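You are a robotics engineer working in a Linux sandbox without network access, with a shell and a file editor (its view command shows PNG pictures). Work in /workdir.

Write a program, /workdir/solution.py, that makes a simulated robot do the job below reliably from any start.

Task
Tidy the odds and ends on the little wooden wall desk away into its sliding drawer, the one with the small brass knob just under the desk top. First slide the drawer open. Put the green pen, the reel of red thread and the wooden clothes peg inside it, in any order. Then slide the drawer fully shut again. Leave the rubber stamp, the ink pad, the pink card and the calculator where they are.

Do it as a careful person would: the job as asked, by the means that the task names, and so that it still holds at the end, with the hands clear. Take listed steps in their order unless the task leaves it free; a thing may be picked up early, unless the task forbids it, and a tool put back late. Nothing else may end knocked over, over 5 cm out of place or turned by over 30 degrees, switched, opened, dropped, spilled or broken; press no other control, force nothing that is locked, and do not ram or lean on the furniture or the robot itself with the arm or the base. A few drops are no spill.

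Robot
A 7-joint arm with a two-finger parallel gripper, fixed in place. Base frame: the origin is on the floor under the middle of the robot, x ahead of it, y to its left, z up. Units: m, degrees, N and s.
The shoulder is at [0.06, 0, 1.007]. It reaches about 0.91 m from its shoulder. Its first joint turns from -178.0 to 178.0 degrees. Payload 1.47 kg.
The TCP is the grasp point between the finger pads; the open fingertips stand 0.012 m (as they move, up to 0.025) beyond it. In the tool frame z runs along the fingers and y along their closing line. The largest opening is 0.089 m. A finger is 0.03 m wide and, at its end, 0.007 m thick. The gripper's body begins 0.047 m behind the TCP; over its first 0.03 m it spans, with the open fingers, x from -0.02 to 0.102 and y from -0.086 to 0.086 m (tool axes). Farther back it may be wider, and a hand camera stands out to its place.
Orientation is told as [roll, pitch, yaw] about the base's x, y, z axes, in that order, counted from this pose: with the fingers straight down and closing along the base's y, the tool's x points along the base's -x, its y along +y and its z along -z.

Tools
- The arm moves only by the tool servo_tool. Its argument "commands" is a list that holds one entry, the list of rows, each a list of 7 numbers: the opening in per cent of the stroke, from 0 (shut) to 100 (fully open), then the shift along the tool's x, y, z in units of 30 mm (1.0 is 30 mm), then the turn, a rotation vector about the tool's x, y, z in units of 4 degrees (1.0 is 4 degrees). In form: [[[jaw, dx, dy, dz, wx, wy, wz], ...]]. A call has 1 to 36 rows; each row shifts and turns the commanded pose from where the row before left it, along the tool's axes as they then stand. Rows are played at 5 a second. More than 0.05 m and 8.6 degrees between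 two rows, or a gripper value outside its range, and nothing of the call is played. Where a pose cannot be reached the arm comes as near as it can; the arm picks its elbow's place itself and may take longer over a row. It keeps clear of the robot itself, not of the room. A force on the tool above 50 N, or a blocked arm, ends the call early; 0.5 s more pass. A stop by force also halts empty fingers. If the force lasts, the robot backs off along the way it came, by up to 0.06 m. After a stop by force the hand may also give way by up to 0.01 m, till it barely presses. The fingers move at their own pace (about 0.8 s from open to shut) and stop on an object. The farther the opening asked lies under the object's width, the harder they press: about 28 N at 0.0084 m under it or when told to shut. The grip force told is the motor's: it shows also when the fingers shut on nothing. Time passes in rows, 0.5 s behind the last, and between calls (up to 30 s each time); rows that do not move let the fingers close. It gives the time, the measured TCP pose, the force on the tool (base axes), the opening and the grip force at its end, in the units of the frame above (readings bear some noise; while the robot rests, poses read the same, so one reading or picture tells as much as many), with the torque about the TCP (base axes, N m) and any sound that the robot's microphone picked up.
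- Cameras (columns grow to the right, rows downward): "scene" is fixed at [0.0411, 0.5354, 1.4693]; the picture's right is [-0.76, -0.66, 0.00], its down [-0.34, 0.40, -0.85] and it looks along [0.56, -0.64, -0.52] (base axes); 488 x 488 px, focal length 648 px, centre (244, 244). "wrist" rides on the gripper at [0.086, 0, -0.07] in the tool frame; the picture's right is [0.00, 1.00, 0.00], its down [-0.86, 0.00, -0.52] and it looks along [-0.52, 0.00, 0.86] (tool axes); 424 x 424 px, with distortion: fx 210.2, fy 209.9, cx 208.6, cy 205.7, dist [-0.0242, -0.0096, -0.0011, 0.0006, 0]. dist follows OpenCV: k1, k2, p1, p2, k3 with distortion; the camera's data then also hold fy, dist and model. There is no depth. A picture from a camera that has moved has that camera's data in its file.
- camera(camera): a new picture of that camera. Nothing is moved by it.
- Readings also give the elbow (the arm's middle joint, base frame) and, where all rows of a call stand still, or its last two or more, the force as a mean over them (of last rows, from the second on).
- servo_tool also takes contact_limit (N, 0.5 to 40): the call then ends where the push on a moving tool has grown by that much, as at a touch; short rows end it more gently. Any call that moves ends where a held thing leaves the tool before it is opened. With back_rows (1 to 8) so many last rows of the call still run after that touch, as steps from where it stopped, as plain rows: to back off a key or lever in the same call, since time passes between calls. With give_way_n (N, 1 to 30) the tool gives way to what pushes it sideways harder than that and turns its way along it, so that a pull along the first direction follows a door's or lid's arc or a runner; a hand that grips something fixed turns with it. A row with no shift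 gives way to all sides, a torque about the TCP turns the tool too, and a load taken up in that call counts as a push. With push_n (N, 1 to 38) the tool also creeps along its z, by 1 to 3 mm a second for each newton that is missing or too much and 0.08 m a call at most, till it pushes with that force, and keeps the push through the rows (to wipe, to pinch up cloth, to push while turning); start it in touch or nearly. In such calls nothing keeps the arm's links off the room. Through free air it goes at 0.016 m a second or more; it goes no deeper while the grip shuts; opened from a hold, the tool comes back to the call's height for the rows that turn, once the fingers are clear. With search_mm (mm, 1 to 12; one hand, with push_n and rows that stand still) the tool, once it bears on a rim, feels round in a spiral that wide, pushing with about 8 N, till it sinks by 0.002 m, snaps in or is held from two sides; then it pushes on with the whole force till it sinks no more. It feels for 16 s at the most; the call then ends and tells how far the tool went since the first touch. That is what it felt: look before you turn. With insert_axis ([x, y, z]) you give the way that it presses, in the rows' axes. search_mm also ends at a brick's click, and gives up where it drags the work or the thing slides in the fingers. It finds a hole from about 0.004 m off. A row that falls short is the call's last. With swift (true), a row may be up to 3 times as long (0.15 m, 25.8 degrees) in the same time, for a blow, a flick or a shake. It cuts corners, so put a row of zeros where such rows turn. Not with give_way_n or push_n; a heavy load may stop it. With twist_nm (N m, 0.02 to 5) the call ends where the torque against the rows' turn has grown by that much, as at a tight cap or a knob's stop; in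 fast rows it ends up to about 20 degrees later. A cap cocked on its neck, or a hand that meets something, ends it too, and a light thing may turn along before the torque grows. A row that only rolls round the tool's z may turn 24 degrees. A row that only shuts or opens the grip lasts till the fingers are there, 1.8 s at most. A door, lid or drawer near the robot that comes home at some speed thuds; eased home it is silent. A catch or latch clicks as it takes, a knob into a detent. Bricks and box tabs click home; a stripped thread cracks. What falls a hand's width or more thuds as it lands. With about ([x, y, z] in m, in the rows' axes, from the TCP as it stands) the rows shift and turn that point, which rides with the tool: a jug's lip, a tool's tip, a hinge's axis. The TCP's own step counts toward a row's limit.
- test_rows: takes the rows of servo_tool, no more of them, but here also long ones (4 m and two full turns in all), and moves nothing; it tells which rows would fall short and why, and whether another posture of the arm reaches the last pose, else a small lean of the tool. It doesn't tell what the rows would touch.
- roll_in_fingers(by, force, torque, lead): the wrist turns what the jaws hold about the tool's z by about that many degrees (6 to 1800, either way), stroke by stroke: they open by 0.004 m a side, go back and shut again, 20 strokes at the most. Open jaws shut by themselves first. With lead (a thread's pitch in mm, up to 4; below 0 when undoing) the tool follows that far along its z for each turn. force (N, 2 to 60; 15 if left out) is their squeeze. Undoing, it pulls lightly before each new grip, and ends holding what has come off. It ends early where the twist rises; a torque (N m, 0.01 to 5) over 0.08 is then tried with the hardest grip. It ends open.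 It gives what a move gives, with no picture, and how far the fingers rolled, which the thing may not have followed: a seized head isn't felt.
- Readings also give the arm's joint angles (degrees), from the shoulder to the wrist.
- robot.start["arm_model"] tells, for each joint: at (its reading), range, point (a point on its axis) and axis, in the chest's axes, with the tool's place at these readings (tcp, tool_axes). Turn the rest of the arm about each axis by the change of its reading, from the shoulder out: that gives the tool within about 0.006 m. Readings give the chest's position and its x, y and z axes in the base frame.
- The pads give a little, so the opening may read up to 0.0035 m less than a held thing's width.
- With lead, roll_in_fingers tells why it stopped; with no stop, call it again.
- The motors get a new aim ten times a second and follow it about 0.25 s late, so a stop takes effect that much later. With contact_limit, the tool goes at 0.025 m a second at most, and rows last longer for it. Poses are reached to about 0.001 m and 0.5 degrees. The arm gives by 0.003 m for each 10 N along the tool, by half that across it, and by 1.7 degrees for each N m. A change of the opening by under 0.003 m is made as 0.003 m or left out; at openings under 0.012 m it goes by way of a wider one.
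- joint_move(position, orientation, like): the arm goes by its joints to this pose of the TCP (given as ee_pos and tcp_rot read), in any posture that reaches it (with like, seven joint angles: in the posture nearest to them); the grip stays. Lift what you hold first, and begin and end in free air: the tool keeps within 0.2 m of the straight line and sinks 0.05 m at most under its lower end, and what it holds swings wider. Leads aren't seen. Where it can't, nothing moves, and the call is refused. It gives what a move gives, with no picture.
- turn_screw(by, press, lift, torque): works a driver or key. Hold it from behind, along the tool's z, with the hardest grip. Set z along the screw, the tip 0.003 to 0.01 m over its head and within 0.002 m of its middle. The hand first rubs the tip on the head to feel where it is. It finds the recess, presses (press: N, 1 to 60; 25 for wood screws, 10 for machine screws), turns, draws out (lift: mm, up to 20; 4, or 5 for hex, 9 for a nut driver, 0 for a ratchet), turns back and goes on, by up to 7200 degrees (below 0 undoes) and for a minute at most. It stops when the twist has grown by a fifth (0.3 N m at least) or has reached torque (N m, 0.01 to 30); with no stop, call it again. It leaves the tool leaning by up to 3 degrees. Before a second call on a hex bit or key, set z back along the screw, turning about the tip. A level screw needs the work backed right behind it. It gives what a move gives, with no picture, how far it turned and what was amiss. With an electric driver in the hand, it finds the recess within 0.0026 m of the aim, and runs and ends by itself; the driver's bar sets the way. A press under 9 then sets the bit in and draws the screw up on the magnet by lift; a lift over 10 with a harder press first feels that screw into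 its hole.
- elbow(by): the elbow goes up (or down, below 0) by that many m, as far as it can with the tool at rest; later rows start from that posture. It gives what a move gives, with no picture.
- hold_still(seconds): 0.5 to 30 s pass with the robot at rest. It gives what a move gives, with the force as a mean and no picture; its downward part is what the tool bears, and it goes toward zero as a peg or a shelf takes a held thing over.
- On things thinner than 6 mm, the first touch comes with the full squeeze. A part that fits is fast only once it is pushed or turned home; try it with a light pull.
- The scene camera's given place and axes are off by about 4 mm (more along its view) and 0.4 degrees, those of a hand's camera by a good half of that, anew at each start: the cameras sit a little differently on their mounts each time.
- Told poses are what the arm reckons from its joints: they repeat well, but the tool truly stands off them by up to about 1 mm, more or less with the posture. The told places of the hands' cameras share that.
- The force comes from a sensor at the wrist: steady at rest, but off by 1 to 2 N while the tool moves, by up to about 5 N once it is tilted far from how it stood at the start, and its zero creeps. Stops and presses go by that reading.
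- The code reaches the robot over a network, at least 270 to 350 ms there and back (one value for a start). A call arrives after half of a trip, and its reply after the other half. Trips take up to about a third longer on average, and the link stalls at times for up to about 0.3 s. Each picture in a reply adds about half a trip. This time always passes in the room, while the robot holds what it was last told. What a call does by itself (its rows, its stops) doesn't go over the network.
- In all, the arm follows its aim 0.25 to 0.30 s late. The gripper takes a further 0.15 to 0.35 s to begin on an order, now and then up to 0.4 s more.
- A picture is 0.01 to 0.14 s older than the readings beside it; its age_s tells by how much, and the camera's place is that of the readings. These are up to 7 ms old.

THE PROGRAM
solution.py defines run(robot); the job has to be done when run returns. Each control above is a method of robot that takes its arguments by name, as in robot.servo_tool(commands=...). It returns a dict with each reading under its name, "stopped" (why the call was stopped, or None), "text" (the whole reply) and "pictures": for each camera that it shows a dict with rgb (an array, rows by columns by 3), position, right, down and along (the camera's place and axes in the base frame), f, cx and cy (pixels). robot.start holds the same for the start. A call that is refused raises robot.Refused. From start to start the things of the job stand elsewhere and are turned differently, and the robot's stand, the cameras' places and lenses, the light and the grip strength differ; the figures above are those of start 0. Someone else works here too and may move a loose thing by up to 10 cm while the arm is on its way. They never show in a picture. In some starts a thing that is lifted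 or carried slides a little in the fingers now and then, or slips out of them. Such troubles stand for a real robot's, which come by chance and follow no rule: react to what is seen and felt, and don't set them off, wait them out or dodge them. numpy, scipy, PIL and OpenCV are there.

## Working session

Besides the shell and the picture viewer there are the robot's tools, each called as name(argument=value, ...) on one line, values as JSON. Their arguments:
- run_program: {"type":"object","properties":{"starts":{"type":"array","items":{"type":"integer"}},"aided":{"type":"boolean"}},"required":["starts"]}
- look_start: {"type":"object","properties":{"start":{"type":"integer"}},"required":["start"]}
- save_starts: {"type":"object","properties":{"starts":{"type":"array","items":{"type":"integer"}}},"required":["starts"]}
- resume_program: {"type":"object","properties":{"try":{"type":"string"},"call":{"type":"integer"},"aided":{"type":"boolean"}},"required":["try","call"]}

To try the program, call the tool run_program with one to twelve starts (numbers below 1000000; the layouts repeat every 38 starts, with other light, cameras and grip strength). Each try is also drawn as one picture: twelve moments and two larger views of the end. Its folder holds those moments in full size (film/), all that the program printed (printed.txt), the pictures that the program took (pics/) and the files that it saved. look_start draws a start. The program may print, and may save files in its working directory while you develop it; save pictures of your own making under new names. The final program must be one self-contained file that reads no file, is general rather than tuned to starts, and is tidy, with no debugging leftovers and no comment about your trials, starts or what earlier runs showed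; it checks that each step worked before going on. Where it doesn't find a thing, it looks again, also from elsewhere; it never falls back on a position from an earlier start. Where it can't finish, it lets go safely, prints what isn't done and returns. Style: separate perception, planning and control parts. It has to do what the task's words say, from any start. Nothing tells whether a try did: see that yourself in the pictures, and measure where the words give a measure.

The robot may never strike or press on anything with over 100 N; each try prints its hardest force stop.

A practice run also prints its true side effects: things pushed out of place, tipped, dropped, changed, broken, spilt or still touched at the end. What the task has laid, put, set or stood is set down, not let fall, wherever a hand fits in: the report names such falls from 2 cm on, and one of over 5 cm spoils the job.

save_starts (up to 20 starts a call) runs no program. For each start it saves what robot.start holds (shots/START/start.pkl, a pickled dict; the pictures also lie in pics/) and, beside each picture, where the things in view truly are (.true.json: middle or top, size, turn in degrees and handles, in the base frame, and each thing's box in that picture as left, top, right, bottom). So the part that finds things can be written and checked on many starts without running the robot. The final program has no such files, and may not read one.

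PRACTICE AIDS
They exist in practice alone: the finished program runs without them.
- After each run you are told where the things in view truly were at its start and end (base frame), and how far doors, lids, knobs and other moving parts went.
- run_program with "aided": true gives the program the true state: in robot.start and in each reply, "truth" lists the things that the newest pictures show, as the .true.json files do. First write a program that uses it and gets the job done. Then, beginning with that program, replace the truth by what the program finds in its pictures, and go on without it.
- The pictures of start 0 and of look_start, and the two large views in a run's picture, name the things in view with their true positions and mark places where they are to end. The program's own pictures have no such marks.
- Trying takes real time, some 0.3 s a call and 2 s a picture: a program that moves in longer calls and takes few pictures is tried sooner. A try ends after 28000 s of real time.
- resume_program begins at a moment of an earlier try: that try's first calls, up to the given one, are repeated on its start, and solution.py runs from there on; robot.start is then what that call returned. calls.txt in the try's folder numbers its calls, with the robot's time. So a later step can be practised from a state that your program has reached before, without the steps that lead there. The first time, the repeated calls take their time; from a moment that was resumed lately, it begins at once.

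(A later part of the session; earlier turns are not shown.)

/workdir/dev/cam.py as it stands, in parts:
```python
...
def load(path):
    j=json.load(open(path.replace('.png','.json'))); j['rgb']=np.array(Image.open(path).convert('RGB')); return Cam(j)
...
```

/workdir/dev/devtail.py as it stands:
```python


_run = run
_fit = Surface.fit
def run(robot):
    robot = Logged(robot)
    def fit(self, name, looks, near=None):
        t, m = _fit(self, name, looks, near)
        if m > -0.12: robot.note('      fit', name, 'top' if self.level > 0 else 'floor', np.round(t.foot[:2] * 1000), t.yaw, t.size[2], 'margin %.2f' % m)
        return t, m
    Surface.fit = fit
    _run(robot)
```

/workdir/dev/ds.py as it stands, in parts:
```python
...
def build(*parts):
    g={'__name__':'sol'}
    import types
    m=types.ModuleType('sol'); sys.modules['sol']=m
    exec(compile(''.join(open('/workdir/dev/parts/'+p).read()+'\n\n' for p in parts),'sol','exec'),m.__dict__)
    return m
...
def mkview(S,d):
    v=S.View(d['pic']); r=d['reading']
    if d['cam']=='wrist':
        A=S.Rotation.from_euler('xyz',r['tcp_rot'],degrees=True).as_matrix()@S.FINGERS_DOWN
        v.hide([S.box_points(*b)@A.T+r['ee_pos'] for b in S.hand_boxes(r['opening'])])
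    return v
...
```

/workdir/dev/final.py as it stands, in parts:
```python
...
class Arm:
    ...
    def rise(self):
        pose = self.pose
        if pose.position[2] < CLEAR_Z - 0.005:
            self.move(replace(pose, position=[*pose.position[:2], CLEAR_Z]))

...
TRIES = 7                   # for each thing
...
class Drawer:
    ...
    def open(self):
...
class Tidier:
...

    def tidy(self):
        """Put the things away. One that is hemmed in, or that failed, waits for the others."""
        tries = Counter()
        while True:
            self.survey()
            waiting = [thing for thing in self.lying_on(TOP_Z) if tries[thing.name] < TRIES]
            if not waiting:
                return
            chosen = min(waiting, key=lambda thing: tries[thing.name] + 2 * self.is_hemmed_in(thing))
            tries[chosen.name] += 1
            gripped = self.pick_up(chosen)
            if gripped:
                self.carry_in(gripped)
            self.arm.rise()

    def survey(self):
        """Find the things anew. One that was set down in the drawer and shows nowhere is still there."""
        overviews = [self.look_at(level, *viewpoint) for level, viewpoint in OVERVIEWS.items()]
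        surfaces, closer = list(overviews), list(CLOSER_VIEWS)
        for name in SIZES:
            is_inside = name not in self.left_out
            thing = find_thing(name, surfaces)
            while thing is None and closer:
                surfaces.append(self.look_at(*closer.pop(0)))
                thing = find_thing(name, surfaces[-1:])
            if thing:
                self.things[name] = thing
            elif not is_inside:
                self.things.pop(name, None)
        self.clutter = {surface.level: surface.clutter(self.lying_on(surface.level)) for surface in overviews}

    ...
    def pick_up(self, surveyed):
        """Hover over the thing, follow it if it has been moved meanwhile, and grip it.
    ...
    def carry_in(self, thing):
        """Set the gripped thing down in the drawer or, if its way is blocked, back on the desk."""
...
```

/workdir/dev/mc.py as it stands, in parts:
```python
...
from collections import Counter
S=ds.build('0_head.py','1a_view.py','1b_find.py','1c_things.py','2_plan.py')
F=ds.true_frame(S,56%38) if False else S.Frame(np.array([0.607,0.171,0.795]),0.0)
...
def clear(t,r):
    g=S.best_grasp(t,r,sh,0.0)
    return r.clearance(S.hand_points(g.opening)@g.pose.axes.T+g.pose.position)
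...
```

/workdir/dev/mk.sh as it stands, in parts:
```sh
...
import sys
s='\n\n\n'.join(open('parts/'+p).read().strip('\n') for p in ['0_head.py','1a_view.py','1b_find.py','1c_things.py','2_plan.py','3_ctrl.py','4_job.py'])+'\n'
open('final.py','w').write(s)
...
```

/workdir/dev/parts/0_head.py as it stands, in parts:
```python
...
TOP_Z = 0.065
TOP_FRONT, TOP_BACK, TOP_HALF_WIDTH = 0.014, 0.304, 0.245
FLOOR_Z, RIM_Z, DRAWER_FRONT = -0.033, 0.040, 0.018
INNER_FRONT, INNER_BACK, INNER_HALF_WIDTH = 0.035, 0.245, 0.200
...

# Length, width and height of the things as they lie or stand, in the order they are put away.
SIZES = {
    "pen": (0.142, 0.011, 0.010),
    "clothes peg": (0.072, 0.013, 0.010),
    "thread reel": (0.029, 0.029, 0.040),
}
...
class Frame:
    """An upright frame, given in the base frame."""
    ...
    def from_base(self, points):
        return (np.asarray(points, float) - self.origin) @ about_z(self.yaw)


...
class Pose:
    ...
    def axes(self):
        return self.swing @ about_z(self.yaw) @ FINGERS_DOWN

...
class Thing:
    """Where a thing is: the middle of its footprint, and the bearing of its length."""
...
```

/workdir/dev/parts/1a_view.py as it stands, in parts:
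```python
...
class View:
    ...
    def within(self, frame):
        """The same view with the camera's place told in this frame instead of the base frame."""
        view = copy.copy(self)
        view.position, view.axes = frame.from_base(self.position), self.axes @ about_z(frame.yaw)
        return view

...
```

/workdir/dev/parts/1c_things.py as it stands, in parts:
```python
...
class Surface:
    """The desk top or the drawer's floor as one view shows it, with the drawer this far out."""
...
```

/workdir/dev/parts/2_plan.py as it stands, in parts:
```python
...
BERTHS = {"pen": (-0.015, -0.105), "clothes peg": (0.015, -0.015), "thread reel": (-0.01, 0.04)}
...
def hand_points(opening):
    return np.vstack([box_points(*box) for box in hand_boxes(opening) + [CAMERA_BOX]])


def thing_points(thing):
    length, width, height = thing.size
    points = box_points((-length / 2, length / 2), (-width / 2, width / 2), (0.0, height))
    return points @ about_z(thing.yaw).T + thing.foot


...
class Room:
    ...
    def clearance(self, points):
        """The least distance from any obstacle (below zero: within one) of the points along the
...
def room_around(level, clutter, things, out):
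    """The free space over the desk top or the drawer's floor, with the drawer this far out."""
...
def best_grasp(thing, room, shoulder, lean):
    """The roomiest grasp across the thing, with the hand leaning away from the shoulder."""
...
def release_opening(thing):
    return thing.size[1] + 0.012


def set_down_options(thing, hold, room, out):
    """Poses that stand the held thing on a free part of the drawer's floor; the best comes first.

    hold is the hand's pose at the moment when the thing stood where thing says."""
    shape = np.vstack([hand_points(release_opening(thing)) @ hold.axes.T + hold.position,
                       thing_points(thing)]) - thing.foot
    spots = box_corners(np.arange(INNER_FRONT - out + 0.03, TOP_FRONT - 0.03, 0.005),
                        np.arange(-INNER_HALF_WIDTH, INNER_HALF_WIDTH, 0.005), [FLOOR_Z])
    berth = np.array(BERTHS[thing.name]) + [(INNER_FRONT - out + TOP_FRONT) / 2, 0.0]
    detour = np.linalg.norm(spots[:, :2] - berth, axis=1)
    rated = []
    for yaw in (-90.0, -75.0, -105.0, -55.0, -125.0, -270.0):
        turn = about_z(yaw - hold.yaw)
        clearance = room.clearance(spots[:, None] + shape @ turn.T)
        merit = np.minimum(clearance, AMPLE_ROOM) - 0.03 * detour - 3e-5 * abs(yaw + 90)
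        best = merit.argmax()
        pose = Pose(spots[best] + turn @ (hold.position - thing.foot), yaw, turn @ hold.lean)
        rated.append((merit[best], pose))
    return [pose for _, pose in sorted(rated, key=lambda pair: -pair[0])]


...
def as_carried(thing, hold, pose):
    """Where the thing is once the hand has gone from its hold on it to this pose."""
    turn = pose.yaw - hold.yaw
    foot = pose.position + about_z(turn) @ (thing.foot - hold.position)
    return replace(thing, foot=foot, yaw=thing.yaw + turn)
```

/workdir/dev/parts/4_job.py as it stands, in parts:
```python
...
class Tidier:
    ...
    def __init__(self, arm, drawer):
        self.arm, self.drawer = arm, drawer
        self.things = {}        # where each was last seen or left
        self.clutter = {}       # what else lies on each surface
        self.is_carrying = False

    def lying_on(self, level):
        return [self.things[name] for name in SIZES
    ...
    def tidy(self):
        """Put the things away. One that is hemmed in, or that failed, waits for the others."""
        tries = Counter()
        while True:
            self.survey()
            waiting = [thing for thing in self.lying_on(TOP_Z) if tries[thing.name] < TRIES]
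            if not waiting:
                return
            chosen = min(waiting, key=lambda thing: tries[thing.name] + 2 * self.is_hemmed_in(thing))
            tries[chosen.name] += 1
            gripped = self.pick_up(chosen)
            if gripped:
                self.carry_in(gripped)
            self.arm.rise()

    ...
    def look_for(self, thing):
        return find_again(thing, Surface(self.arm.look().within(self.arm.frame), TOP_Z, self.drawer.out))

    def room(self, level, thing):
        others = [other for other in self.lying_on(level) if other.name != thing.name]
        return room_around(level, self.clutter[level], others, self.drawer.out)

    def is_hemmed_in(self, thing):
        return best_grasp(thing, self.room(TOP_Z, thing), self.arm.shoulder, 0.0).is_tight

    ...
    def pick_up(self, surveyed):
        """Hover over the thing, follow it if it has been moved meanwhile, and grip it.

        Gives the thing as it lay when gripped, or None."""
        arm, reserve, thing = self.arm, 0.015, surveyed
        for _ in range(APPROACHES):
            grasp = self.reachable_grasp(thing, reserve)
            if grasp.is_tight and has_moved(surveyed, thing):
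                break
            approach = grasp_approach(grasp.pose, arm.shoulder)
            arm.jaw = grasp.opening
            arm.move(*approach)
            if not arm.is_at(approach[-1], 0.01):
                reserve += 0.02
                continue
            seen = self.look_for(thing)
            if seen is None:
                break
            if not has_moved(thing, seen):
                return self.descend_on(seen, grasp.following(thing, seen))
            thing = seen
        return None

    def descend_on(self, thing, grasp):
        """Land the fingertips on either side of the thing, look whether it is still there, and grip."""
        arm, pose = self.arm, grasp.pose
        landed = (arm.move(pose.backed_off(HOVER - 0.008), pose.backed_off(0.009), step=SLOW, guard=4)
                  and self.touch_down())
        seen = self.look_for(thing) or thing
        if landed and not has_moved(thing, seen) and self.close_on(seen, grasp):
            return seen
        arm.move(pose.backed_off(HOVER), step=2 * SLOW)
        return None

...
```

run_program(starts=[20,21,22,23,24,25,26,27,28,29,30,31])

```text
start 20: the program ran to its end; ended at 284 s after 134 calls; force stops 0; side effects: none; picture: runs/021_start20/film.png
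truly, at the start (base frame, m): order desk drawer middle [0.723, 0.12, 0.782], slid to 0.0 (shut 0.0, open 0.203); pen middle [0.67, 0.02, 0.865], turned -80.0 degrees; thread reel middle [0.67, 0.14, 0.88], turned 0.0 degrees; clothes peg middle [0.67, 0.22, 0.865], turned 0.0 degrees
truly, at the end (base frame, m): order desk drawer middle [0.723, 0.12, 0.782], slid to 0.0 (shut 0.0, open 0.203); index card middle [0.785, 0.075, 0.867], turned 90.0 degrees; ink pad middle [0.83, 0.19, 0.868], turned -90.0 degrees; calculator middle [0.81, -0.04, 0.87], turned -84.0 degrees
truly, parts that move: order desk drawer slides from 0 (shut) to 203 (open) mm: 0 at the start, 0 to 187.3 on the way, 0 at the end
Done: the pen, the clothes peg and the thread reel are in the shut drawer.

start 21: the program ran to its end; ended at 272 s after 124 calls; force stops 0; side effects: none; picture: runs/021_start21/film.png
truly, at the start (base frame, m): order desk drawer middle [0.673, 0.07, 0.782], slid to 0.0 (shut 0.0, open 0.203); pen middle [0.62, -0.03, 0.865], turned -80.0 degrees; thread reel middle [0.62, 0.09, 0.88], turned 0.0 degrees; clothes peg middle [0.62, 0.17, 0.865], turned 0.0 degrees
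truly, at the end (base frame, m): order desk drawer middle [0.673, 0.07, 0.782], slid to 0.0 (shut 0.0, open 0.203); index card middle [0.735, 0.025, 0.867], turned 90.0 degrees; ink pad middle [0.78, 0.14, 0.868], turned -90.0 degrees; calculator middle [0.76, -0.09, 0.87], turned -84.0 degrees; rubber stamp middle [0.79, 0.26, 0.899], turned -90.0 degrees; ceiling fan regulator middle [0.809, 0.15, 1.25], turned to 0.0 degrees (shut 0.0, open 240.0)
truly, parts that move: order desk drawer slides from 0 (shut) to 203 (open) mm: 0 at the start, 0 to 189.4 on the way, 0 at the end; ceiling fan regulator turns from 0 (shut) to 240 (open) degrees: 0 at the start, 0 to 0 on the way, 0 at the end; wash room light switch turns from -7 (shut) to 7 (open) degrees: 7 at the start, 7 to 7 on the way, 7 at the end; work light switch turns from -7 (shut) to 7 (open) degrees: 7 at the start, 7 to 7 on the way, 7 at the end; sink light switch turns from -7 (shut) to 7 (open) degrees: -7 at the start, -7 to -7 on the way, -7 at the end
Done: the pen, the clothes peg and the thread reel are in the shut drawer.

start 22: the program ran to its end; ended at 274 s after 125 calls; force stops 0; side effects: none; picture: runs/021_start22/film.png
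truly, at the start (base frame, m): order desk drawer middle [0.723, 0.12, 0.782], slid to 0.0 (shut 0.0, open 0.203); pen middle [0.67, 0.02, 0.865], turned -80.0 degrees; thread reel middle [0.67, 0.14, 0.88], turned 0.0 degrees; clothes peg middle [0.67, 0.22, 0.865], turned 0.0 degrees
truly, at the end (base frame, m): order desk drawer middle [0.723, 0.12, 0.782], slid to 0.0 (shut 0.0, open 0.203); index card middle [0.785, 0.075, 0.867], turned 90.0 degrees; ink pad middle [0.83, 0.19, 0.868], turned -90.0 degrees; calculator middle [0.81, -0.04, 0.87], turned -84.0 degrees; rubber stamp middle [0.84, 0.31, 0.899], turned -90.0 degrees
truly, parts that move: order desk drawer slides from 0 (shut) to 203 (open) mm: 0 at the start, 0 to 186.2 on the way, 0 at the end
Done: the pen, the clothes peg and the thread reel are in the shut drawer.

start 23: the program ran to its end; ended at 266 s after 124 calls; force stops 0; side effects: none; picture: runs/021_start23/film.png
truly, at the start (base frame, m): order desk drawer middle [0.723, 0.02, 0.782], slid to 0.0 (shut 0.0, open 0.203); pen middle [0.67, -0.08, 0.865], turned -80.0 degrees; thread reel middle [0.67, 0.04, 0.88], turned 0.0 degrees; clothes peg middle [0.67, 0.12, 0.865], turned 0.0 degrees
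truly, at the end (base frame, m): order desk drawer middle [0.723, 0.02, 0.782], slid to 0.0 (shut 0.0, open 0.203); index card middle [0.785, -0.025, 0.867], turned 90.0 degrees; ink pad middle [0.83, 0.09, 0.868], turned -90.0 degrees; calculator middle [0.81, -0.14, 0.87], turned -84.0 degrees; rubber stamp middle [0.84, 0.21, 0.899], turned -90.0 degrees; ceiling fan regulator middle [0.859, 0.1, 1.25], turned to 0.0 degrees (shut 0.0, open 240.0)
truly, parts that move: order desk drawer slides from 0 (shut) to 203 (open) mm: 0 at the start, 0 to 189.2 on the way, 0 at the end; ceiling fan regulator turns from 0 (shut) to 240 (open) degrees: 0 at the start, 0 to 0 on the way, 0 at the end; wash room light switch turns from -7 (shut) to 7 (open) degrees: 7 at the start, 7 to 7 on the way, 7 at the end; work light switch turns from -7 (shut) to 7 (open) degrees: 7 at the start, 7 to 7 on the way, 7 at the end; sink light switch turns from -7 (shut) to 7 (open) degrees: -7 at the start, -7 to -7 on the way, -7 at the end
Done: the pen, the clothes peg and the thread reel are in the shut drawer.

start 24: the program ran to its end; ended at 291 s after 137 calls; force stops 0; side effects: none; picture: runs/021_start24/film.png
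truly, at the start (base frame, m): order desk drawer middle [0.673, 0.07, 0.782], slid to 0.0 (shut 0.0, open 0.203); pen middle [0.62, -0.03, 0.865], turned -80.0 degrees; thread reel middle [0.62, 0.09, 0.88], turned 0.0 degrees; clothes peg middle [0.62, 0.17, 0.865], turned 0.0 degrees
truly, at the end (base frame, m): order desk drawer middle [0.673, 0.07, 0.782], slid to 0.0 (shut 0.0, open 0.203); index card middle [0.735, 0.025, 0.867], turned 90.0 degrees; ink pad middle [0.78, 0.14, 0.868], turned -90.0 degrees; calculator middle [0.76, -0.09, 0.87], turned -84.0 degrees; rubber stamp middle [0.79, 0.26, 0.899], turned -90.0 degrees
truly, parts that move: order desk drawer slides from 0 (shut) to 203 (open) mm: 0 at the start, 0 to 191.9 on the way, 0 at the end
Done: the pen, the clothes peg and the thread reel are in the shut drawer.

start 25: the program ran to its end; ended at 272 s after 127 calls; force stops 0; side effects: none; picture: runs/021_start25/film.png
truly, at the start (base frame, m): order desk drawer middle [0.673, 0.12, 0.782], slid to 0.0 (shut 0.0, open 0.203); pen middle [0.62, 0.02, 0.865], turned -80.0 degrees; thread reel middle [0.62, 0.14, 0.88], turned 0.0 degrees; clothes peg middle [0.62, 0.22, 0.865], turned 0.0 degrees
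truly, at the end (base frame, m): order desk drawer middle [0.673, 0.12, 0.782], slid to 0.0 (shut 0.0, open 0.203); index card middle [0.735, 0.075, 0.867], turned 90.0 degrees; ink pad middle [0.78, 0.19, 0.868], turned -90.0 degrees; calculator middle [0.76, -0.04, 0.87], turned -84.0 degrees
truly, parts that move: order desk drawer slides from 0 (shut) to 203 (open) mm: 0 at the start, 0 to 186.2 on the way, 0 at the end
Done: the pen, the clothes peg and the thread reel are in the shut drawer.

start 26: the program ran to its end; ended at 303 s after 137 calls; force stops 0; side effects: none; picture: runs/021_start26/film.png
truly, at the start (base frame, m): order desk drawer middle [0.673, 0.07, 0.782], slid to 0.0 (shut 0.0, open 0.203); pen middle [0.62, -0.03, 0.865], turned -80.0 degrees; thread reel middle [0.62, 0.09, 0.88], turned 0.0 degrees; clothes peg middle [0.62, 0.17, 0.865], turned 0.0 degrees
truly, at the end (base frame, m): order desk drawer middle [0.673, 0.07, 0.782], slid to 0.0 (shut 0.0, open 0.203); index card middle [0.735, 0.025, 0.867], turned 90.0 degrees; ink pad middle [0.78, 0.14, 0.868], turned -90.0 degrees; calculator middle [0.76, -0.09, 0.87], turned -84.0 degrees; rubber stamp middle [0.79, 0.26, 0.899], turned -90.0 degrees
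truly, parts that move: order desk drawer slides from 0 (shut) to 203 (open) mm: 0 at the start, 0 to 187 on the way, 0 at the end
Done: the pen, the clothes peg and the thread reel are in the shut drawer.

start 27: the program ran to its end; ended at 301 s after 136 calls; force stops 0; side effects: none; picture: runs/021_start27/film.png
truly, at the start (base frame, m): order desk drawer middle [0.773, 0.02, 0.782], slid to 0.0 (shut 0.0, open 0.203); pen middle [0.72, -0.08, 0.865], turned -80.0 degrees; thread reel middle [0.72, 0.04, 0.88], turned 0.0 degrees; clothes peg middle [0.72, 0.12, 0.865], turned 0.0 degrees
truly, at the end (base frame, m): order desk drawer middle [0.773, 0.02, 0.782], slid to 0.0 (shut 0.0, open 0.203); index card middle [0.835, -0.025, 0.867], turned 90.0 degrees; ink pad middle [0.88, 0.09, 0.868], turned -90.0 degrees; calculator middle [0.86, -0.14, 0.87], turned -84.0 degrees; rubber stamp middle [0.89, 0.21, 0.899], turned -90.0 degrees
truly, parts that move: order desk drawer slides from 0 (shut) to 203 (open) mm: 0 at the start, 0 to 188.8 on the way, 0 at the end
Done: the pen, the clothes peg and the thread reel are in the shut drawer.

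start 28: the program ran to its end; ended at 282 s after 125 calls; force stops 0; side effects: none; picture: runs/021_start28/film.png
truly, at the start (base frame, m): order desk drawer middle [0.673, 0.07, 0.782], slid to 0.0 (shut 0.0, open 0.203); pen middle [0.62, -0.03, 0.865], turned -80.0 degrees; thread reel middle [0.62, 0.09, 0.88], turned 0.0 degrees; clothes peg middle [0.62, 0.17, 0.865], turned 0.0 degrees; index card middle [0.735, 0.025, 0.867], turned 90.0 degrees; calculator middle [0.76, -0.09, 0.87], turned -84.0 degrees
truly, at the end (base frame, m): order desk drawer middle [0.673, 0.07, 0.782], slid to 0.0 (shut 0.0, open 0.203); index card middle [0.735, 0.025, 0.867], turned 90.0 degrees; ink pad middle [0.78, 0.14, 0.868], turned -90.0 degrees; calculator middle [0.76, -0.09, 0.87], turned -84.0 degrees
truly, parts that move: order desk drawer slides from 0 (shut) to 203 (open) mm: 0 at the start, 0 to 188.7 on the way, 0 at the end
Done: the pen, the clothes peg and the thread reel are in the shut drawer.

start 29: the program ran to its end; ended at 282 s after 135 calls; force stops 0; side effects: none; picture: runs/021_start29/film.png
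truly, at the start (base frame, m): order desk drawer middle [0.773, 0.17, 0.782], slid to 0.0 (shut 0.0, open 0.203); pen middle [0.72, 0.07, 0.865], turned -80.0 degrees; thread reel middle [0.72, 0.19, 0.88], turned 0.0 degrees; clothes peg middle [0.72, 0.27, 0.865], turned 0.0 degrees
truly, at the end (base frame, m): order desk drawer middle [0.773, 0.17, 0.782], slid to 0.0 (shut 0.0, open 0.203); index card middle [0.835, 0.125, 0.867], turned 90.0 degrees; ink pad middle [0.88, 0.24, 0.868], turned -90.0 degrees; calculator middle [0.86, 0.01, 0.87], turned -84.0 degrees; rubber stamp middle [0.89, 0.36, 0.899], turned -90.0 degrees
truly, parts that move: order desk drawer slides from 0 (shut) to 203 (open) mm: 0 at the start, 0 to 190.2 on the way, 0 at the end
Done: the pen, the clothes peg and the thread reel are in the shut drawer.

start 30: the program ran to its end; ended at 284 s after 137 calls; force stops 0; side effects: none; picture: runs/021_start30/film.png
truly, at the start (base frame, m): order desk drawer middle [0.723, 0.22, 0.782], slid to 0.0 (shut 0.0, open 0.203); pen middle [0.67, 0.12, 0.865], turned -80.0 degrees; thread reel middle [0.67, 0.24, 0.88], turned 0.0 degrees; clothes peg middle [0.67, 0.32, 0.865], turned 0.0 degrees
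truly, at the end (base frame, m): order desk drawer middle [0.723, 0.22, 0.782], slid to 0.0 (shut 0.0, open 0.203); index card middle [0.785, 0.175, 0.867], turned 90.0 degrees; ink pad middle [0.83, 0.29, 0.868], turned -90.0 degrees; calculator middle [0.81, 0.06, 0.87], turned -84.0 degrees
truly, parts that move: order desk drawer slides from 0 (shut) to 203 (open) mm: 0 at the start, 0 to 186.6 on the way, 0 at the end
Done: the pen, the clothes peg and the thread reel are in the shut drawer.

start 31: the program ran to its end; ended at 274 s after 125 calls; force stops 0; side effects: none; picture: runs/021_start31/film.png
truly, at the start (base frame, m): order desk drawer middle [0.723, 0.12, 0.782], slid to 0.0 (shut 0.0, open 0.203); pen middle [0.67, 0.02, 0.865], turned -80.0 degrees; thread reel middle [0.67, 0.14, 0.88], turned 0.0 degrees; clothes peg middle [0.67, 0.22, 0.865], turned 0.0 degrees
truly, at the end (base frame, m): order desk drawer middle [0.723, 0.12, 0.782], slid to 0.0 (shut 0.0, open 0.203); index card middle [0.785, 0.075, 0.867], turned 90.0 degrees; ink pad middle [0.83, 0.19, 0.868], turned -90.0 degrees; calculator middle [0.81, -0.04, 0.87], turned -84.0 degrees; rubber stamp middle [0.84, 0.31, 0.899], turned -90.0 degrees
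truly, parts that move: order desk drawer slides from 0 (shut) to 203 (open) mm: 0 at the start, 0 to 188.2 on the way, 0 at the end
Done: the pen, the clothes peg and the thread reel are in the shut drawer.
```

```bash
cd /workdir; ls runs/021_start20 runs/021_start20/pics | head -70 | tr '\n' ' '; echo; sed -n '40,62p' runs/021_start20/calls.txt | cut -c1-200; grep -ciE 'left the tool|slid|slip' runs/021_*/calls.txt
```

```text
runs/021_start20: calls.txt film film.png pics printed.txt solution.py  runs/021_start20/pics: 000_scene.json 000_scene.png 000_wrist.json 000_wrist.png 004_wrist.json 004_wrist.png 008_wrist.json 008_wrist.png 010_wrist.json 010_wrist.png 043_wrist.json 043_wrist.png 045_wrist.json 045_wrist.png 047_wrist.json 047_wrist.png 052_wrist.json 052_wrist.png 056_wrist.json 056_wrist.png 071_wrist.json 071_wrist.png 074_wrist.json 074_wrist.png 078_wrist.json 078_wrist.png 081_wrist.json 081_wrist.png 083_wrist.json 083_wrist.png 087_wrist.json 087_wrist.png 091_wrist.json 091_wrist.png 106_wrist.json 106_wrist.png 108_wrist.json 108_wrist.png 113_wrist.json 113_wrist.png 117_wrist.json 117_wrist.png 133_wrist.json 133_wrist.png 135_wrist.json 135_wrist.png 138_wrist.json 138_wrist.png 164_wrist.json 164_wrist.png 
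40 80.0 s camera
41 83.6 s servo_tool
42 86.5 s servo_tool
43 86.8 s camera
44 88.7 s servo_tool
45 90.3 s servo_tool
46 93.2 s test_rows
47 94.5 s servo_tool
48 97.8 s servo_tool
49 102.8 s servo_tool
50 106.5 s servo_tool
51 108.2 s servo_tool
52 110.1 s servo_tool
53 111.7 s servo_tool
54 114.7 s servo_tool
55 115.1 s camera
56 116.7 s servo_tool
57 117.1 s camera
58 121.0 s test_rows
59 123.3 s servo_tool
60 123.6 s camera
61 125.2 s servo_tool
62 127.3 s servo_tool
runs/021_start20/calls.txt:0
runs/021_start21/calls.txt:0
runs/021_start22/calls.txt:0
runs/021_start23/calls.txt:0
runs/021_start24/calls.txt:0
runs/021_start25/calls.txt:0
runs/021_start26/calls.txt:0
runs/021_start27/calls.txt:0
runs/021_start28/calls.txt:0
runs/021_start29/calls.txt:0
runs/021_start30/calls.txt:0
runs/021_start31/calls.txt:0
```

```bash
cd /workdir; cat > dev/lastlook.py <<'E'
import sys,glob,json,numpy as np
from PIL import Image,ImageDraw
out=sys.argv[1]; runs=sys.argv[2:]; W=400
im=Image.new('RGB',(4*W,((len(runs)+3)//4)*280))
for i,r in enumerate(runs):
    fs=sorted(glob.glob(r+'/pics/*_wrist.json')); P=np.array([json.load(open(f))['position'] for f in fs])
    ref=P[5]   # first look into the open drawer
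    idx=[k for k in range(5,len(fs)) if np.linalg.norm(P[k]-ref)<0.012]
    print(r,len(fs),'pictures; drawer looks at',idx)
    t=Image.open(fs[idx[-1]][:-4]+'png').convert('RGB').crop((0,0,424,297)).resize((W,280)).point(lambda v:int(255*(v/255)**0.7))
    ImageDraw.Draw(t).text((4,4),r.split('_')[-1],fill='yellow'); im.paste(t,((i%4)*W,(i//4)*280))
im.save(out)
E
python3 dev/lastlook.py /tmp/a.png runs/021_*
```

```text
runs/021_start20 24 pictures; drawer looks at [5, 9, 12, 16, 20]
runs/021_start21 21 pictures; drawer looks at [5, 9, 13, 17]
runs/021_start22 21 pictures; drawer looks at [5, 9, 13, 17]
runs/021_start23 21 pictures; drawer looks at [5, 9, 13, 17]
runs/021_start24 25 pictures; drawer looks at [5, 9, 13, 17, 21]
runs/021_start25 21 pictures; drawer looks at [5, 9, 13, 17]
runs/021_start26 25 pictures; drawer looks at [5, 9, 13, 17, 21]
runs/021_start27 25 pictures; drawer looks at [5, 9, 13, 17, 21]
runs/021_start28 21 pictures; drawer looks at [5, 9, 13, 17]
runs/021_start29 25 pictures; drawer looks at [5, 9, 13, 17, 21]
runs/021_start30 25 pictures; drawer looks at [5, 9, 13, 17, 21]
runs/021_start31 21 pictures; drawer looks at [5, 9, 13, 17]
```

View /tmp/a.png

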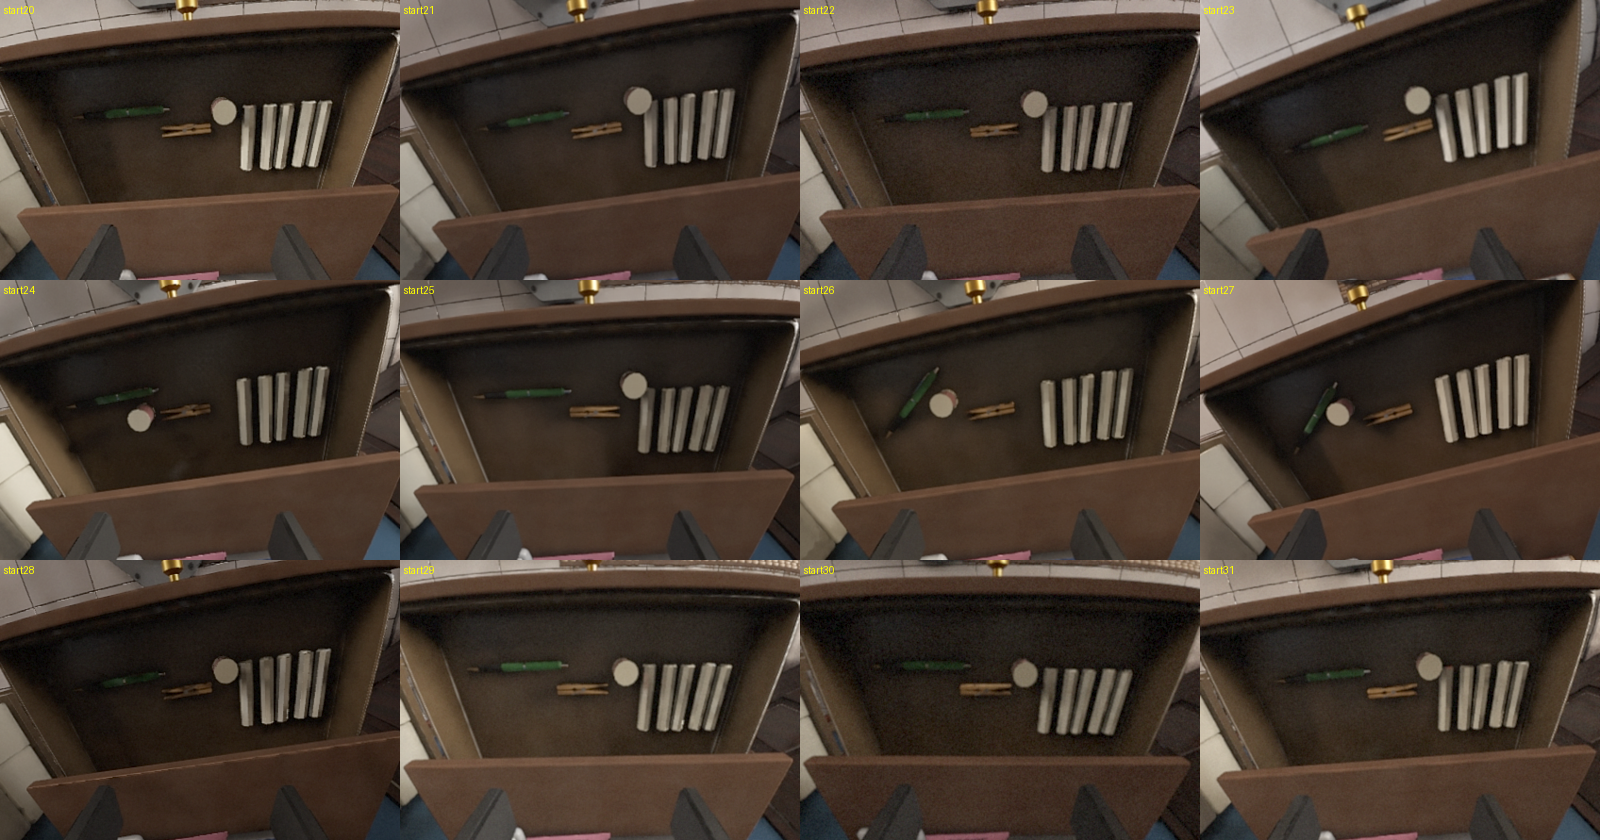

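```bash
cd /workdir; python3 - <<'E'
import glob
from PIL import Image,ImageDraw
W=250
sel={20:(10,11,13),24:(6,7,8,10),26:(6,7,8,10),27:(6,7,8,10),29:None,30:None}
im=Image.new('RGB',(7*W,6*W))
for i,s in enumerate(sel):
    fs=sorted(glob.glob(f'runs/021_start{s}/pics/*_wrist.png'))
    ks=[6,7,8,10,11,12,14] if s in (24,26,27) else [6,10,11,13,14,15,17] if s==20 else [10,12,14,15,16,18,20]
    for j,k in enumerate(ks):
        t=Image.open(fs[k]).convert('RGB').resize((W,W)).point(lambda v:int(255*(v/255)**0.75))
        ImageDraw.Draw(t).text((4,4),f'{s} #{k}',fill='yellow'); im.paste(t,(j*W,i*W))
im.save('/tmp/a.png')
E
for s in 20 24 26 27 29 30; do echo -n "$s: "; awk 'NR>=35 && NR<=112{printf "%s", substr($4,1,1)}' runs/021_start$s/calls.txt; echo; done
```

```text
20: csctscsscsstsssssssscsctscsscsctscsscsstsssssssscscttscsscsstssssssssscscsscss
24: csctscsscssscsctscsscsstssssssssjcsctscsscsstsssssssscsctscsscsstsssssssscscss
26: csctscsscssscsctscsscsstsssssssscsctscsscsstssssssssjcsctscsscsstsssssssscscss
27: csctscsscssscsctscsscsstsssssssscsctscsscsstsssssssscsctscsscsstsssssssscscssc
29: csctscsscssscscttscsscsstsssssssscsctscsscsstsssssssscsctscsscsstsssssscscsscs
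30: csctscsscsstsssssssscsctscsscssscsctscsscsstsssssssscscttscsscsstsssssssscscss
```

View /tmp/a.png

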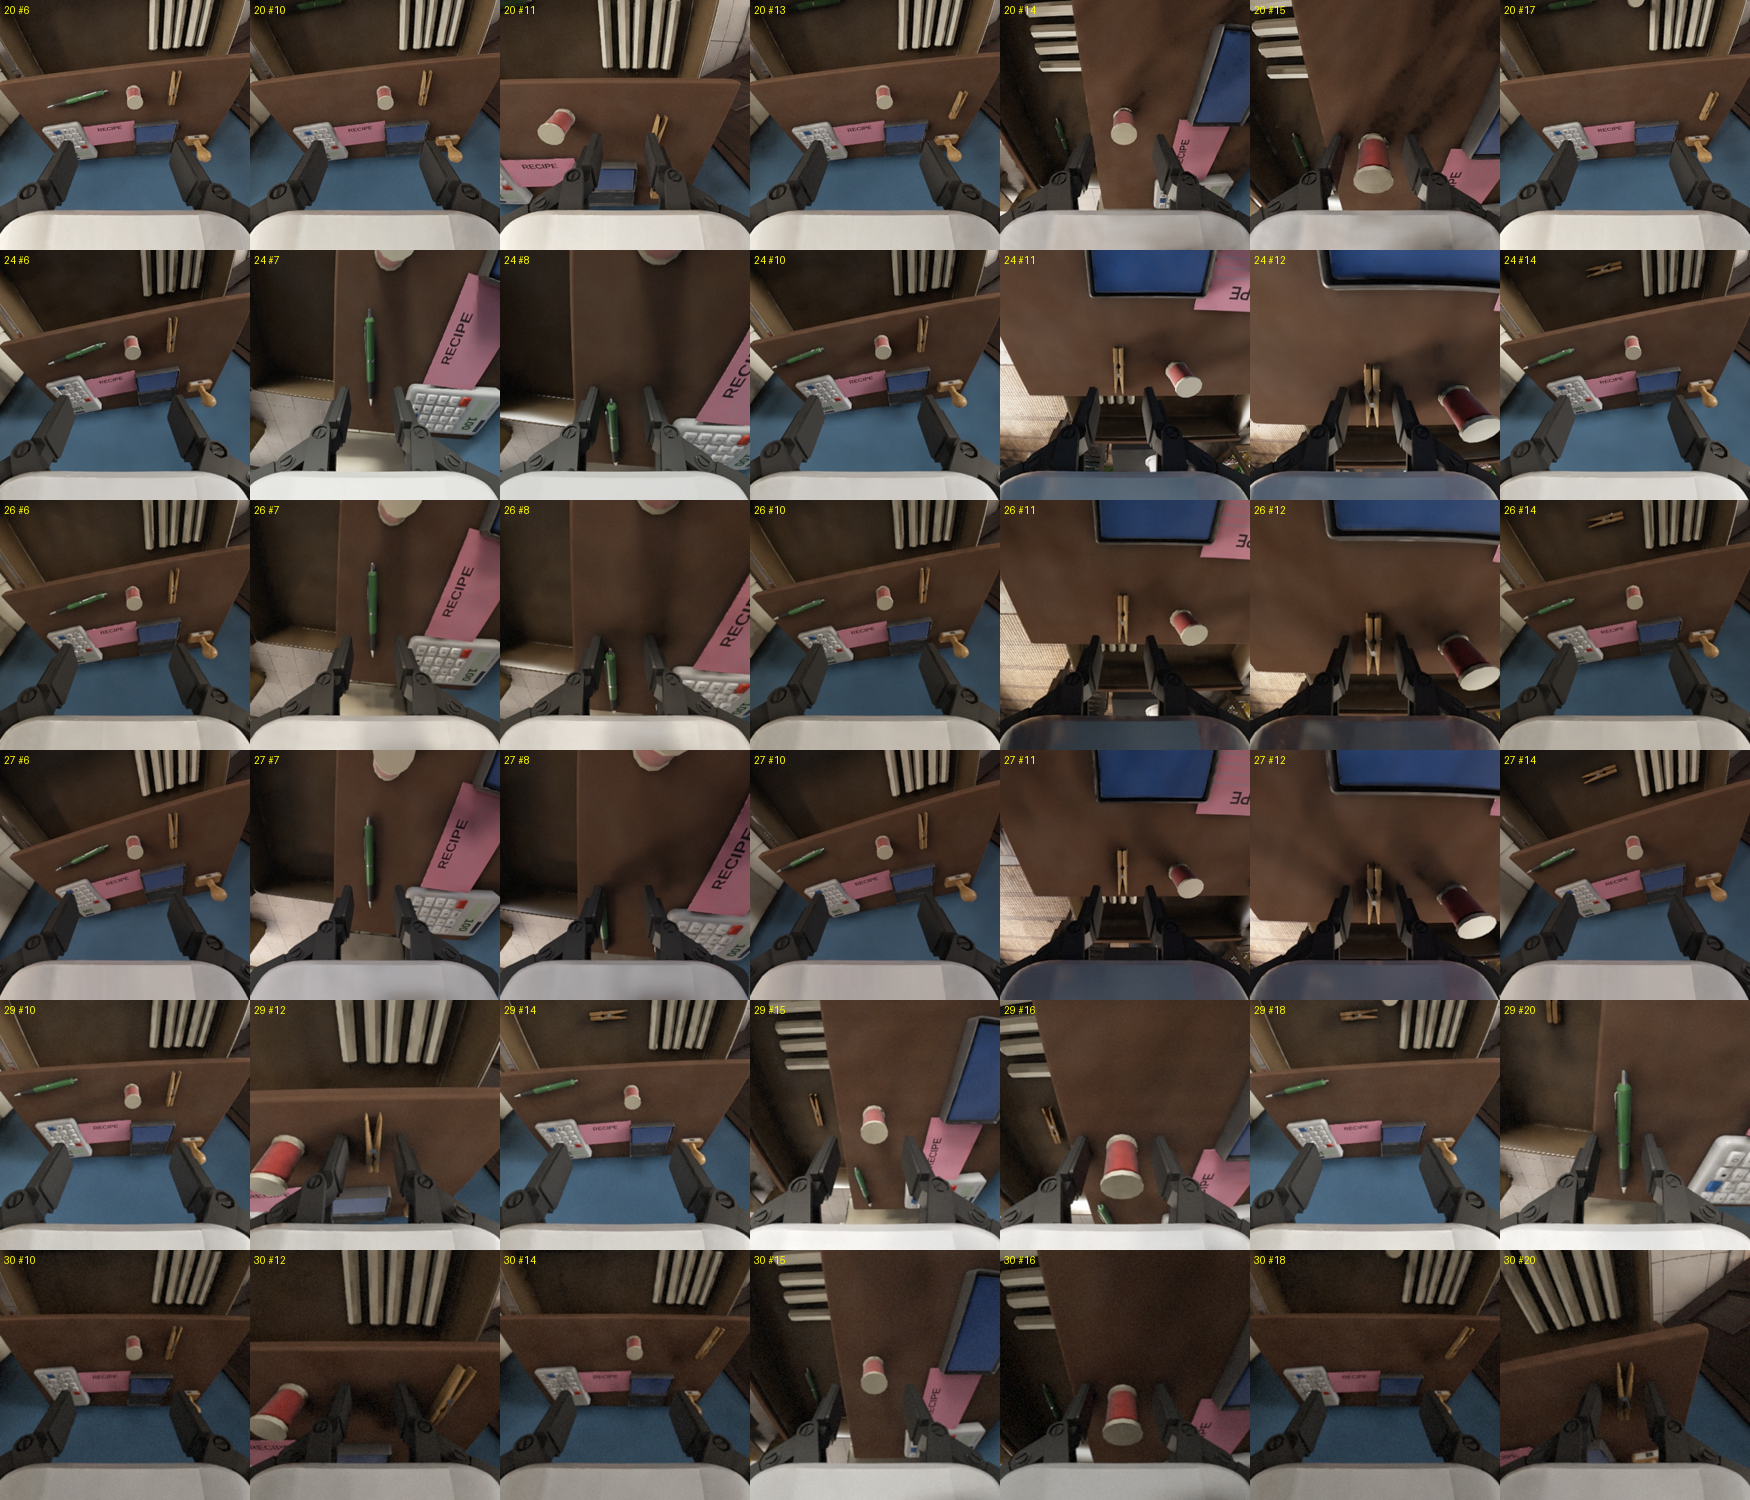

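```bash
cd /workdir/dev; rm -rf parts_v3; cp -r parts parts_v3; python3 - <<'E'
def sub(p,a,b,n=1):
    s=open('parts/'+p).read(); assert a in s,(p,a); open('parts/'+p,'w').write(s.replace(a,b))
sub('2_plan.py','''def set_down_options(thing, hold, room, out):''','''def berthed(thing, out):
    """The thing as it would lie in its own part of the drawer."""
    middle = np.array([(INNER_FRONT - out + TOP_FRONT) / 2, 0.0, FLOOR_Z])
    return replace(thing, foot=middle + [*BERTHS[thing.name], 0.0], yaw=90.0)


def set_down_options(thing, hold, room, out):''')
sub('2_plan.py','''    berth = np.array(BERTHS[thing.name]) + [(INNER_FRONT - out + TOP_FRONT) / 2, 0.0]
    detour = np.linalg.norm(spots[:, :2] - berth, axis=1)
''','''    detour = np.linalg.norm(spots - berthed(thing, out).foot, axis=1)
''')
sub('4_job.py','''        others = [other for other in self.lying_on(level) if other.name != thing.name]
        return room_around''','''        """The free space for this thing. In the drawer, places are kept for those still to come."""
        present = self.lying_on(level)
        if level == FLOOR_Z:
            present += [berthed(waiting, self.drawer.out) for waiting in self.lying_on(TOP_Z)]
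        others = [other for other in present if other.name != thing.name]
        return room_around''')
sub('4_job.py','''        """Put the things away. One that is hemmed in, or that failed, waits for the others."""
        tries = Counter()
        while True:''','''        """Put the things away. One that is hemmed in, or that failed twice, waits for the others."""
        tries = self.tries = Counter()
        while True:''')
sub('4_job.py','key=lambda thing: tries[thing.name] + 2 * self.is_hemmed_in(thing))','key=lambda thing: tries[thing.name] // 2 + self.is_hemmed_in(thing))')
sub('4_job.py','''        self.is_carrying = False

    def lying_on''','''        self.tries = Counter()
        self.is_carrying = False

    def lying_on''')
sub('4_job.py','''        seen = self.look_for(thing) or thing
        if landed and not has_moved''','''        seen = self.look_for(thing)
        if seen is None and self.tries[thing.name] > 2:
            seen = thing        # the hand or its shadow may hide it; the grip will tell
        if landed and seen and not has_moved''')
sub('0_head.py','as they lie or stand, in the order they are put away.','as they lie or stand, in the order they are taken up.')
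E
cat > orders.py <<'E'
import ds,glob,pickle,itertools,numpy as np
S=ds.build('0_head.py','1a_view.py','1b_find.py','1c_things.py','2_plan.py')
home={'pen':(0.063,-0.10,-80),'thread reel':(0.063,0.02,0),'clothes peg':(0.063,0.10,0)}
for run in ('020_start10','020_start123'):
    f=[f for f in sorted(glob.glob(f'/workdir/runs/{run}/c*.pkl')) if 'survey' in pickle.load(open(f,'rb'))['who']][0]
    d=pickle.load(open(f,'rb')); t=[t for t in d['truth'] if 'now' in t][0]; out=t['now']
    F=S.Frame(np.array(t['handles'][0])+[out+0.003,0,0],0.0); sh=F.from_base([0.06,0,1.007])
    clutter=S.Surface(ds.mkview(S,d).within(F),S.FLOOR_Z,out).clutter([])
    for order in itertools.permutations(S.SIZES):
        top={n:S.Thing(n,np.array([*home[n][:2],S.TOP_Z]),home[n][2],S.SIZES[n]) for n in home}; inside=[]; line=''
        for n in order:
            th=top.pop(n); g=S.best_grasp(th,S.room_around(S.TOP_Z,clutter&False,list(top.values()),out),sh,0.0)
            goal=S.set_down_options(th,g.pose,S.room_around(S.FLOOR_Z,clutter,inside+[S.berthed(w,out) for w in top.values()],out),out)[0]
            put=S.as_carried(th,g.pose,goal)
            c=S.room_around(S.FLOOR_Z,clutter,inside,out).clearance(np.vstack([S.hand_points(S.release_opening(th))@goal.axes.T+goal.position,S.thing_points(put)]))
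            inside.append(put); line+=f' {n[-4:]} {np.round(put.foot[:2]*1000)} {goal.yaw:.0f} c{c*1000:.0f} |'
        print(run,line)
E
python3 orders.py
```

```text
020_start10  pen [ -83. -105.] -90 c16 |  peg [-53. -10.] -90 c10 | reel [-78.  45.] -90 c6 |
020_start10  pen [ -83. -105.] -90 c16 | reel [-88.  40.] -125 c8 |  peg [-58. -10.] -90 c12 |
020_start10   peg [-53. -10.] -90 c10 | pen [ -83. -105.] -90 c16 | reel [-78.  45.] -90 c6 |
020_start10   peg [-53. -10.] -90 c10 | reel [-78.  45.] -90 c6 | pen [ -83. -105.] -90 c16 |
020_start10  reel [-88.  40.] -125 c8 | pen [ -83. -105.] -90 c16 |  peg [-58. -10.] -90 c12 |
020_start10  reel [-88.  40.] -125 c8 |  peg [-58. -10.] -90 c13 | pen [ -83. -105.] -90 c14 |
020_start123  pen [ -83. -105.] -90 c14 |  peg [-53. -10.] -90 c12 | reel [-88.  40.] -125 c6 |
020_start123  pen [ -83. -105.] -90 c14 | reel [-88.  40.] -125 c8 |  peg [-53. -10.] -90 c12 |
020_start123   peg [-53. -10.] -90 c12 | pen [ -83. -105.] -90 c14 | reel [-88.  40.] -125 c6 |
020_start123   peg [-53. -10.] -90 c12 | reel [-88.  40.] -125 c6 | pen [ -83. -105.] -90 c14 |
020_start123  reel [-88.  40.] -125 c8 | pen [ -83. -105.] -90 c14 |  peg [-53. -10.] -90 c12 |
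020_start123  reel [-88.  40.] -125 c8 |  peg [-53. -10.] -90 c12 | pen [ -83. -105.] -90 c14 |
```

```bash
cd /workdir/dev; python3 - <<'E'
p='parts/4_job.py'; s=open(p).read()
old=s[s.index("    def tidy(self):"):s.index("    def survey(self):")]
new='''    def tidy(self):
        self.tries.clear()
        while True:
            self.survey()
            chosen = self.next_thing()
            if chosen is None:
                return
            self.tries[chosen.name] += 1
            gripped = self.pick_up(chosen)
            if gripped:
                self.carry_in(gripped)
            self.arm.rise()

    def next_thing(self):
        """The thing to take now, or None. One that is hemmed in, or has failed twice, waits its turn."""
        waiting = [thing for thing in self.lying_on(TOP_Z) if self.tries[thing.name] < TRIES]
        return min(waiting, key=lambda thing: self.tries[thing.name] // 2 + self.is_hemmed_in(thing),
                   default=None)

'''
open(p,'w').write(s.replace(old,new))
E
./mk.sh logwrap.py devtail.py; awk 'length>110' final.py
```

```text
1301 ../solution.py
```

run_program(starts=[20,24,26,27,29,30], aided=true)

```text
start 20: the program ran to its end; ended at 266 s after 124 calls; force stops 0; side effects: none; picture: runs/022_start20/film.png
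truly, at the start (base frame, m): order desk drawer middle [0.723, 0.12, 0.782], slid to 0.0 (shut 0.0, open 0.203); pen middle [0.67, 0.02, 0.865], turned -80.0 degrees; thread reel middle [0.67, 0.14, 0.88], turned 0.0 degrees; clothes peg middle [0.67, 0.22, 0.865], turned 0.0 degrees
truly, at the end (base frame, m): order desk drawer middle [0.723, 0.12, 0.782], slid to 0.0 (shut 0.0, open 0.203); index card middle [0.785, 0.075, 0.867], turned 90.0 degrees; ink pad middle [0.83, 0.19, 0.868], turned -90.0 degrees; calculator middle [0.81, -0.04, 0.87], turned -84.0 degrees
truly, parts that move: order desk drawer slides from 0 (shut) to 203 (open) mm: 0 at the start, 0 to 188.5 on the way, 0 at the end
Done: the pen, the clothes peg and the thread reel are in the shut drawer.

start 24: the program ran to its end; ended at 267 s after 125 calls; force stops 0; side effects: none; picture: runs/022_start24/film.png
truly, at the start (base frame, m): order desk drawer middle [0.673, 0.07, 0.782], slid to 0.0 (shut 0.0, open 0.203); pen middle [0.62, -0.03, 0.865], turned -80.0 degrees; thread reel middle [0.62, 0.09, 0.88], turned 0.0 degrees; clothes peg middle [0.62, 0.17, 0.865], turned 0.0 degrees
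truly, at the end (base frame, m): order desk drawer middle [0.673, 0.07, 0.782], slid to 0.0 (shut 0.0, open 0.203); index card middle [0.735, 0.025, 0.867], turned 90.0 degrees; ink pad middle [0.78, 0.14, 0.868], turned -90.0 degrees; calculator middle [0.76, -0.09, 0.87], turned -84.0 degrees; rubber stamp middle [0.79, 0.26, 0.899], turned -90.0 degrees
truly, parts that move: order desk drawer slides from 0 (shut) to 203 (open) mm: 0 at the start, 0 to 190 on the way, 0 at the end
Done: the pen, the clothes peg and the thread reel are in the shut drawer.

start 26: the program ran to its end; ended at 298 s after 137 calls; force stops 0; side effects: none; picture: runs/022_start26/film.png
truly, at the start (base frame, m): order desk drawer middle [0.673, 0.07, 0.782], slid to 0.0 (shut 0.0, open 0.203); pen middle [0.62, -0.03, 0.865], turned -80.0 degrees; thread reel middle [0.62, 0.09, 0.88], turned 0.0 degrees; clothes peg middle [0.62, 0.17, 0.865], turned 0.0 degrees
truly, at the end (base frame, m): order desk drawer middle [0.673, 0.07, 0.782], slid to 0.0 (shut 0.0, open 0.203); index card middle [0.735, 0.025, 0.867], turned 90.0 degrees; ink pad middle [0.78, 0.14, 0.868], turned -90.0 degrees; calculator middle [0.76, -0.09, 0.87], turned -84.0 degrees; rubber stamp middle [0.79, 0.26, 0.899], turned -90.0 degrees
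truly, parts that move: order desk drawer slides from 0 (shut) to 203 (open) mm: 0 at the start, 0 to 187.6 on the way, 0 at the end
Done: the pen, the clothes peg and the thread reel are in the shut drawer.

start 27: the program ran to its end; ended at 277 s after 124 calls; force stops 0; side effects: none; picture: runs/022_start27/film.png
truly, at the start (base frame, m): order desk drawer middle [0.773, 0.02, 0.782], slid to 0.0 (shut 0.0, open 0.203); pen middle [0.72, -0.08, 0.865], turned -80.0 degrees; thread reel middle [0.72, 0.04, 0.88], turned 0.0 degrees; clothes peg middle [0.72, 0.12, 0.865], turned 0.0 degrees
truly, at the end (base frame, m): order desk drawer middle [0.773, 0.02, 0.782], slid to 0.0 (shut 0.0, open 0.203); index card middle [0.835, -0.025, 0.867], turned 90.0 degrees; ink pad middle [0.88, 0.09, 0.868], turned -90.0 degrees; calculator middle [0.86, -0.14, 0.87], turned -84.0 degrees; rubber stamp middle [0.89, 0.21, 0.899], turned -90.0 degrees
truly, parts that move: order desk drawer slides from 0 (shut) to 203 (open) mm: 0 at the start, 0 to 189.2 on the way, 0 at the end
Done: the pen, the clothes peg and the thread reel are in the shut drawer.

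start 29: the program ran to its end; ended at 266 s after 128 calls; force stops 0; side effects: none; picture: runs/022_start29/film.png
truly, at the start (base frame, m): order desk drawer middle [0.773, 0.17, 0.782], slid to 0.0 (shut 0.0, open 0.203); pen middle [0.72, 0.07, 0.865], turned -80.0 degrees; thread reel middle [0.72, 0.19, 0.88], turned 0.0 degrees; clothes peg middle [0.72, 0.27, 0.865], turned 0.0 degrees
truly, at the end (base frame, m): order desk drawer middle [0.773, 0.17, 0.782], slid to 0.0 (shut 0.0, open 0.203); index card middle [0.835, 0.125, 0.867], turned 90.0 degrees; ink pad middle [0.88, 0.24, 0.868], turned -90.0 degrees; calculator middle [0.86, 0.01, 0.87], turned -84.0 degrees; rubber stamp middle [0.89, 0.36, 0.899], turned -90.0 degrees
truly, parts that move: order desk drawer slides from 0 (shut) to 203 (open) mm: 0 at the start, 0 to 190.7 on the way, 0 at the end
Done: the pen, the clothes peg and the thread reel are in the shut drawer.

start 30: the program ran to its end; ended at 261 s after 124 calls; force stops 0; side effects: none; picture: runs/022_start30/film.png
truly, at the start (base frame, m): order desk drawer middle [0.723, 0.22, 0.782], slid to 0.0 (shut 0.0, open 0.203); pen middle [0.67, 0.12, 0.865], turned -80.0 degrees; thread reel middle [0.67, 0.24, 0.88], turned 0.0 degrees; clothes peg middle [0.67, 0.32, 0.865], turned 0.0 degrees
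truly, at the end (base frame, m): order desk drawer middle [0.723, 0.22, 0.782], slid to 0.0 (shut 0.0, open 0.203); index card middle [0.785, 0.175, 0.867], turned 90.0 degrees; ink pad middle [0.83, 0.29, 0.868], turned -90.0 degrees; calculator middle [0.81, 0.06, 0.87], turned -84.0 degrees
truly, parts that move: order desk drawer slides from 0 (shut) to 203 (open) mm: 0 at the start, 0 to 185.1 on the way, 0 at the end
Done: the pen, the clothes peg and the thread reel are in the shut drawer.
```

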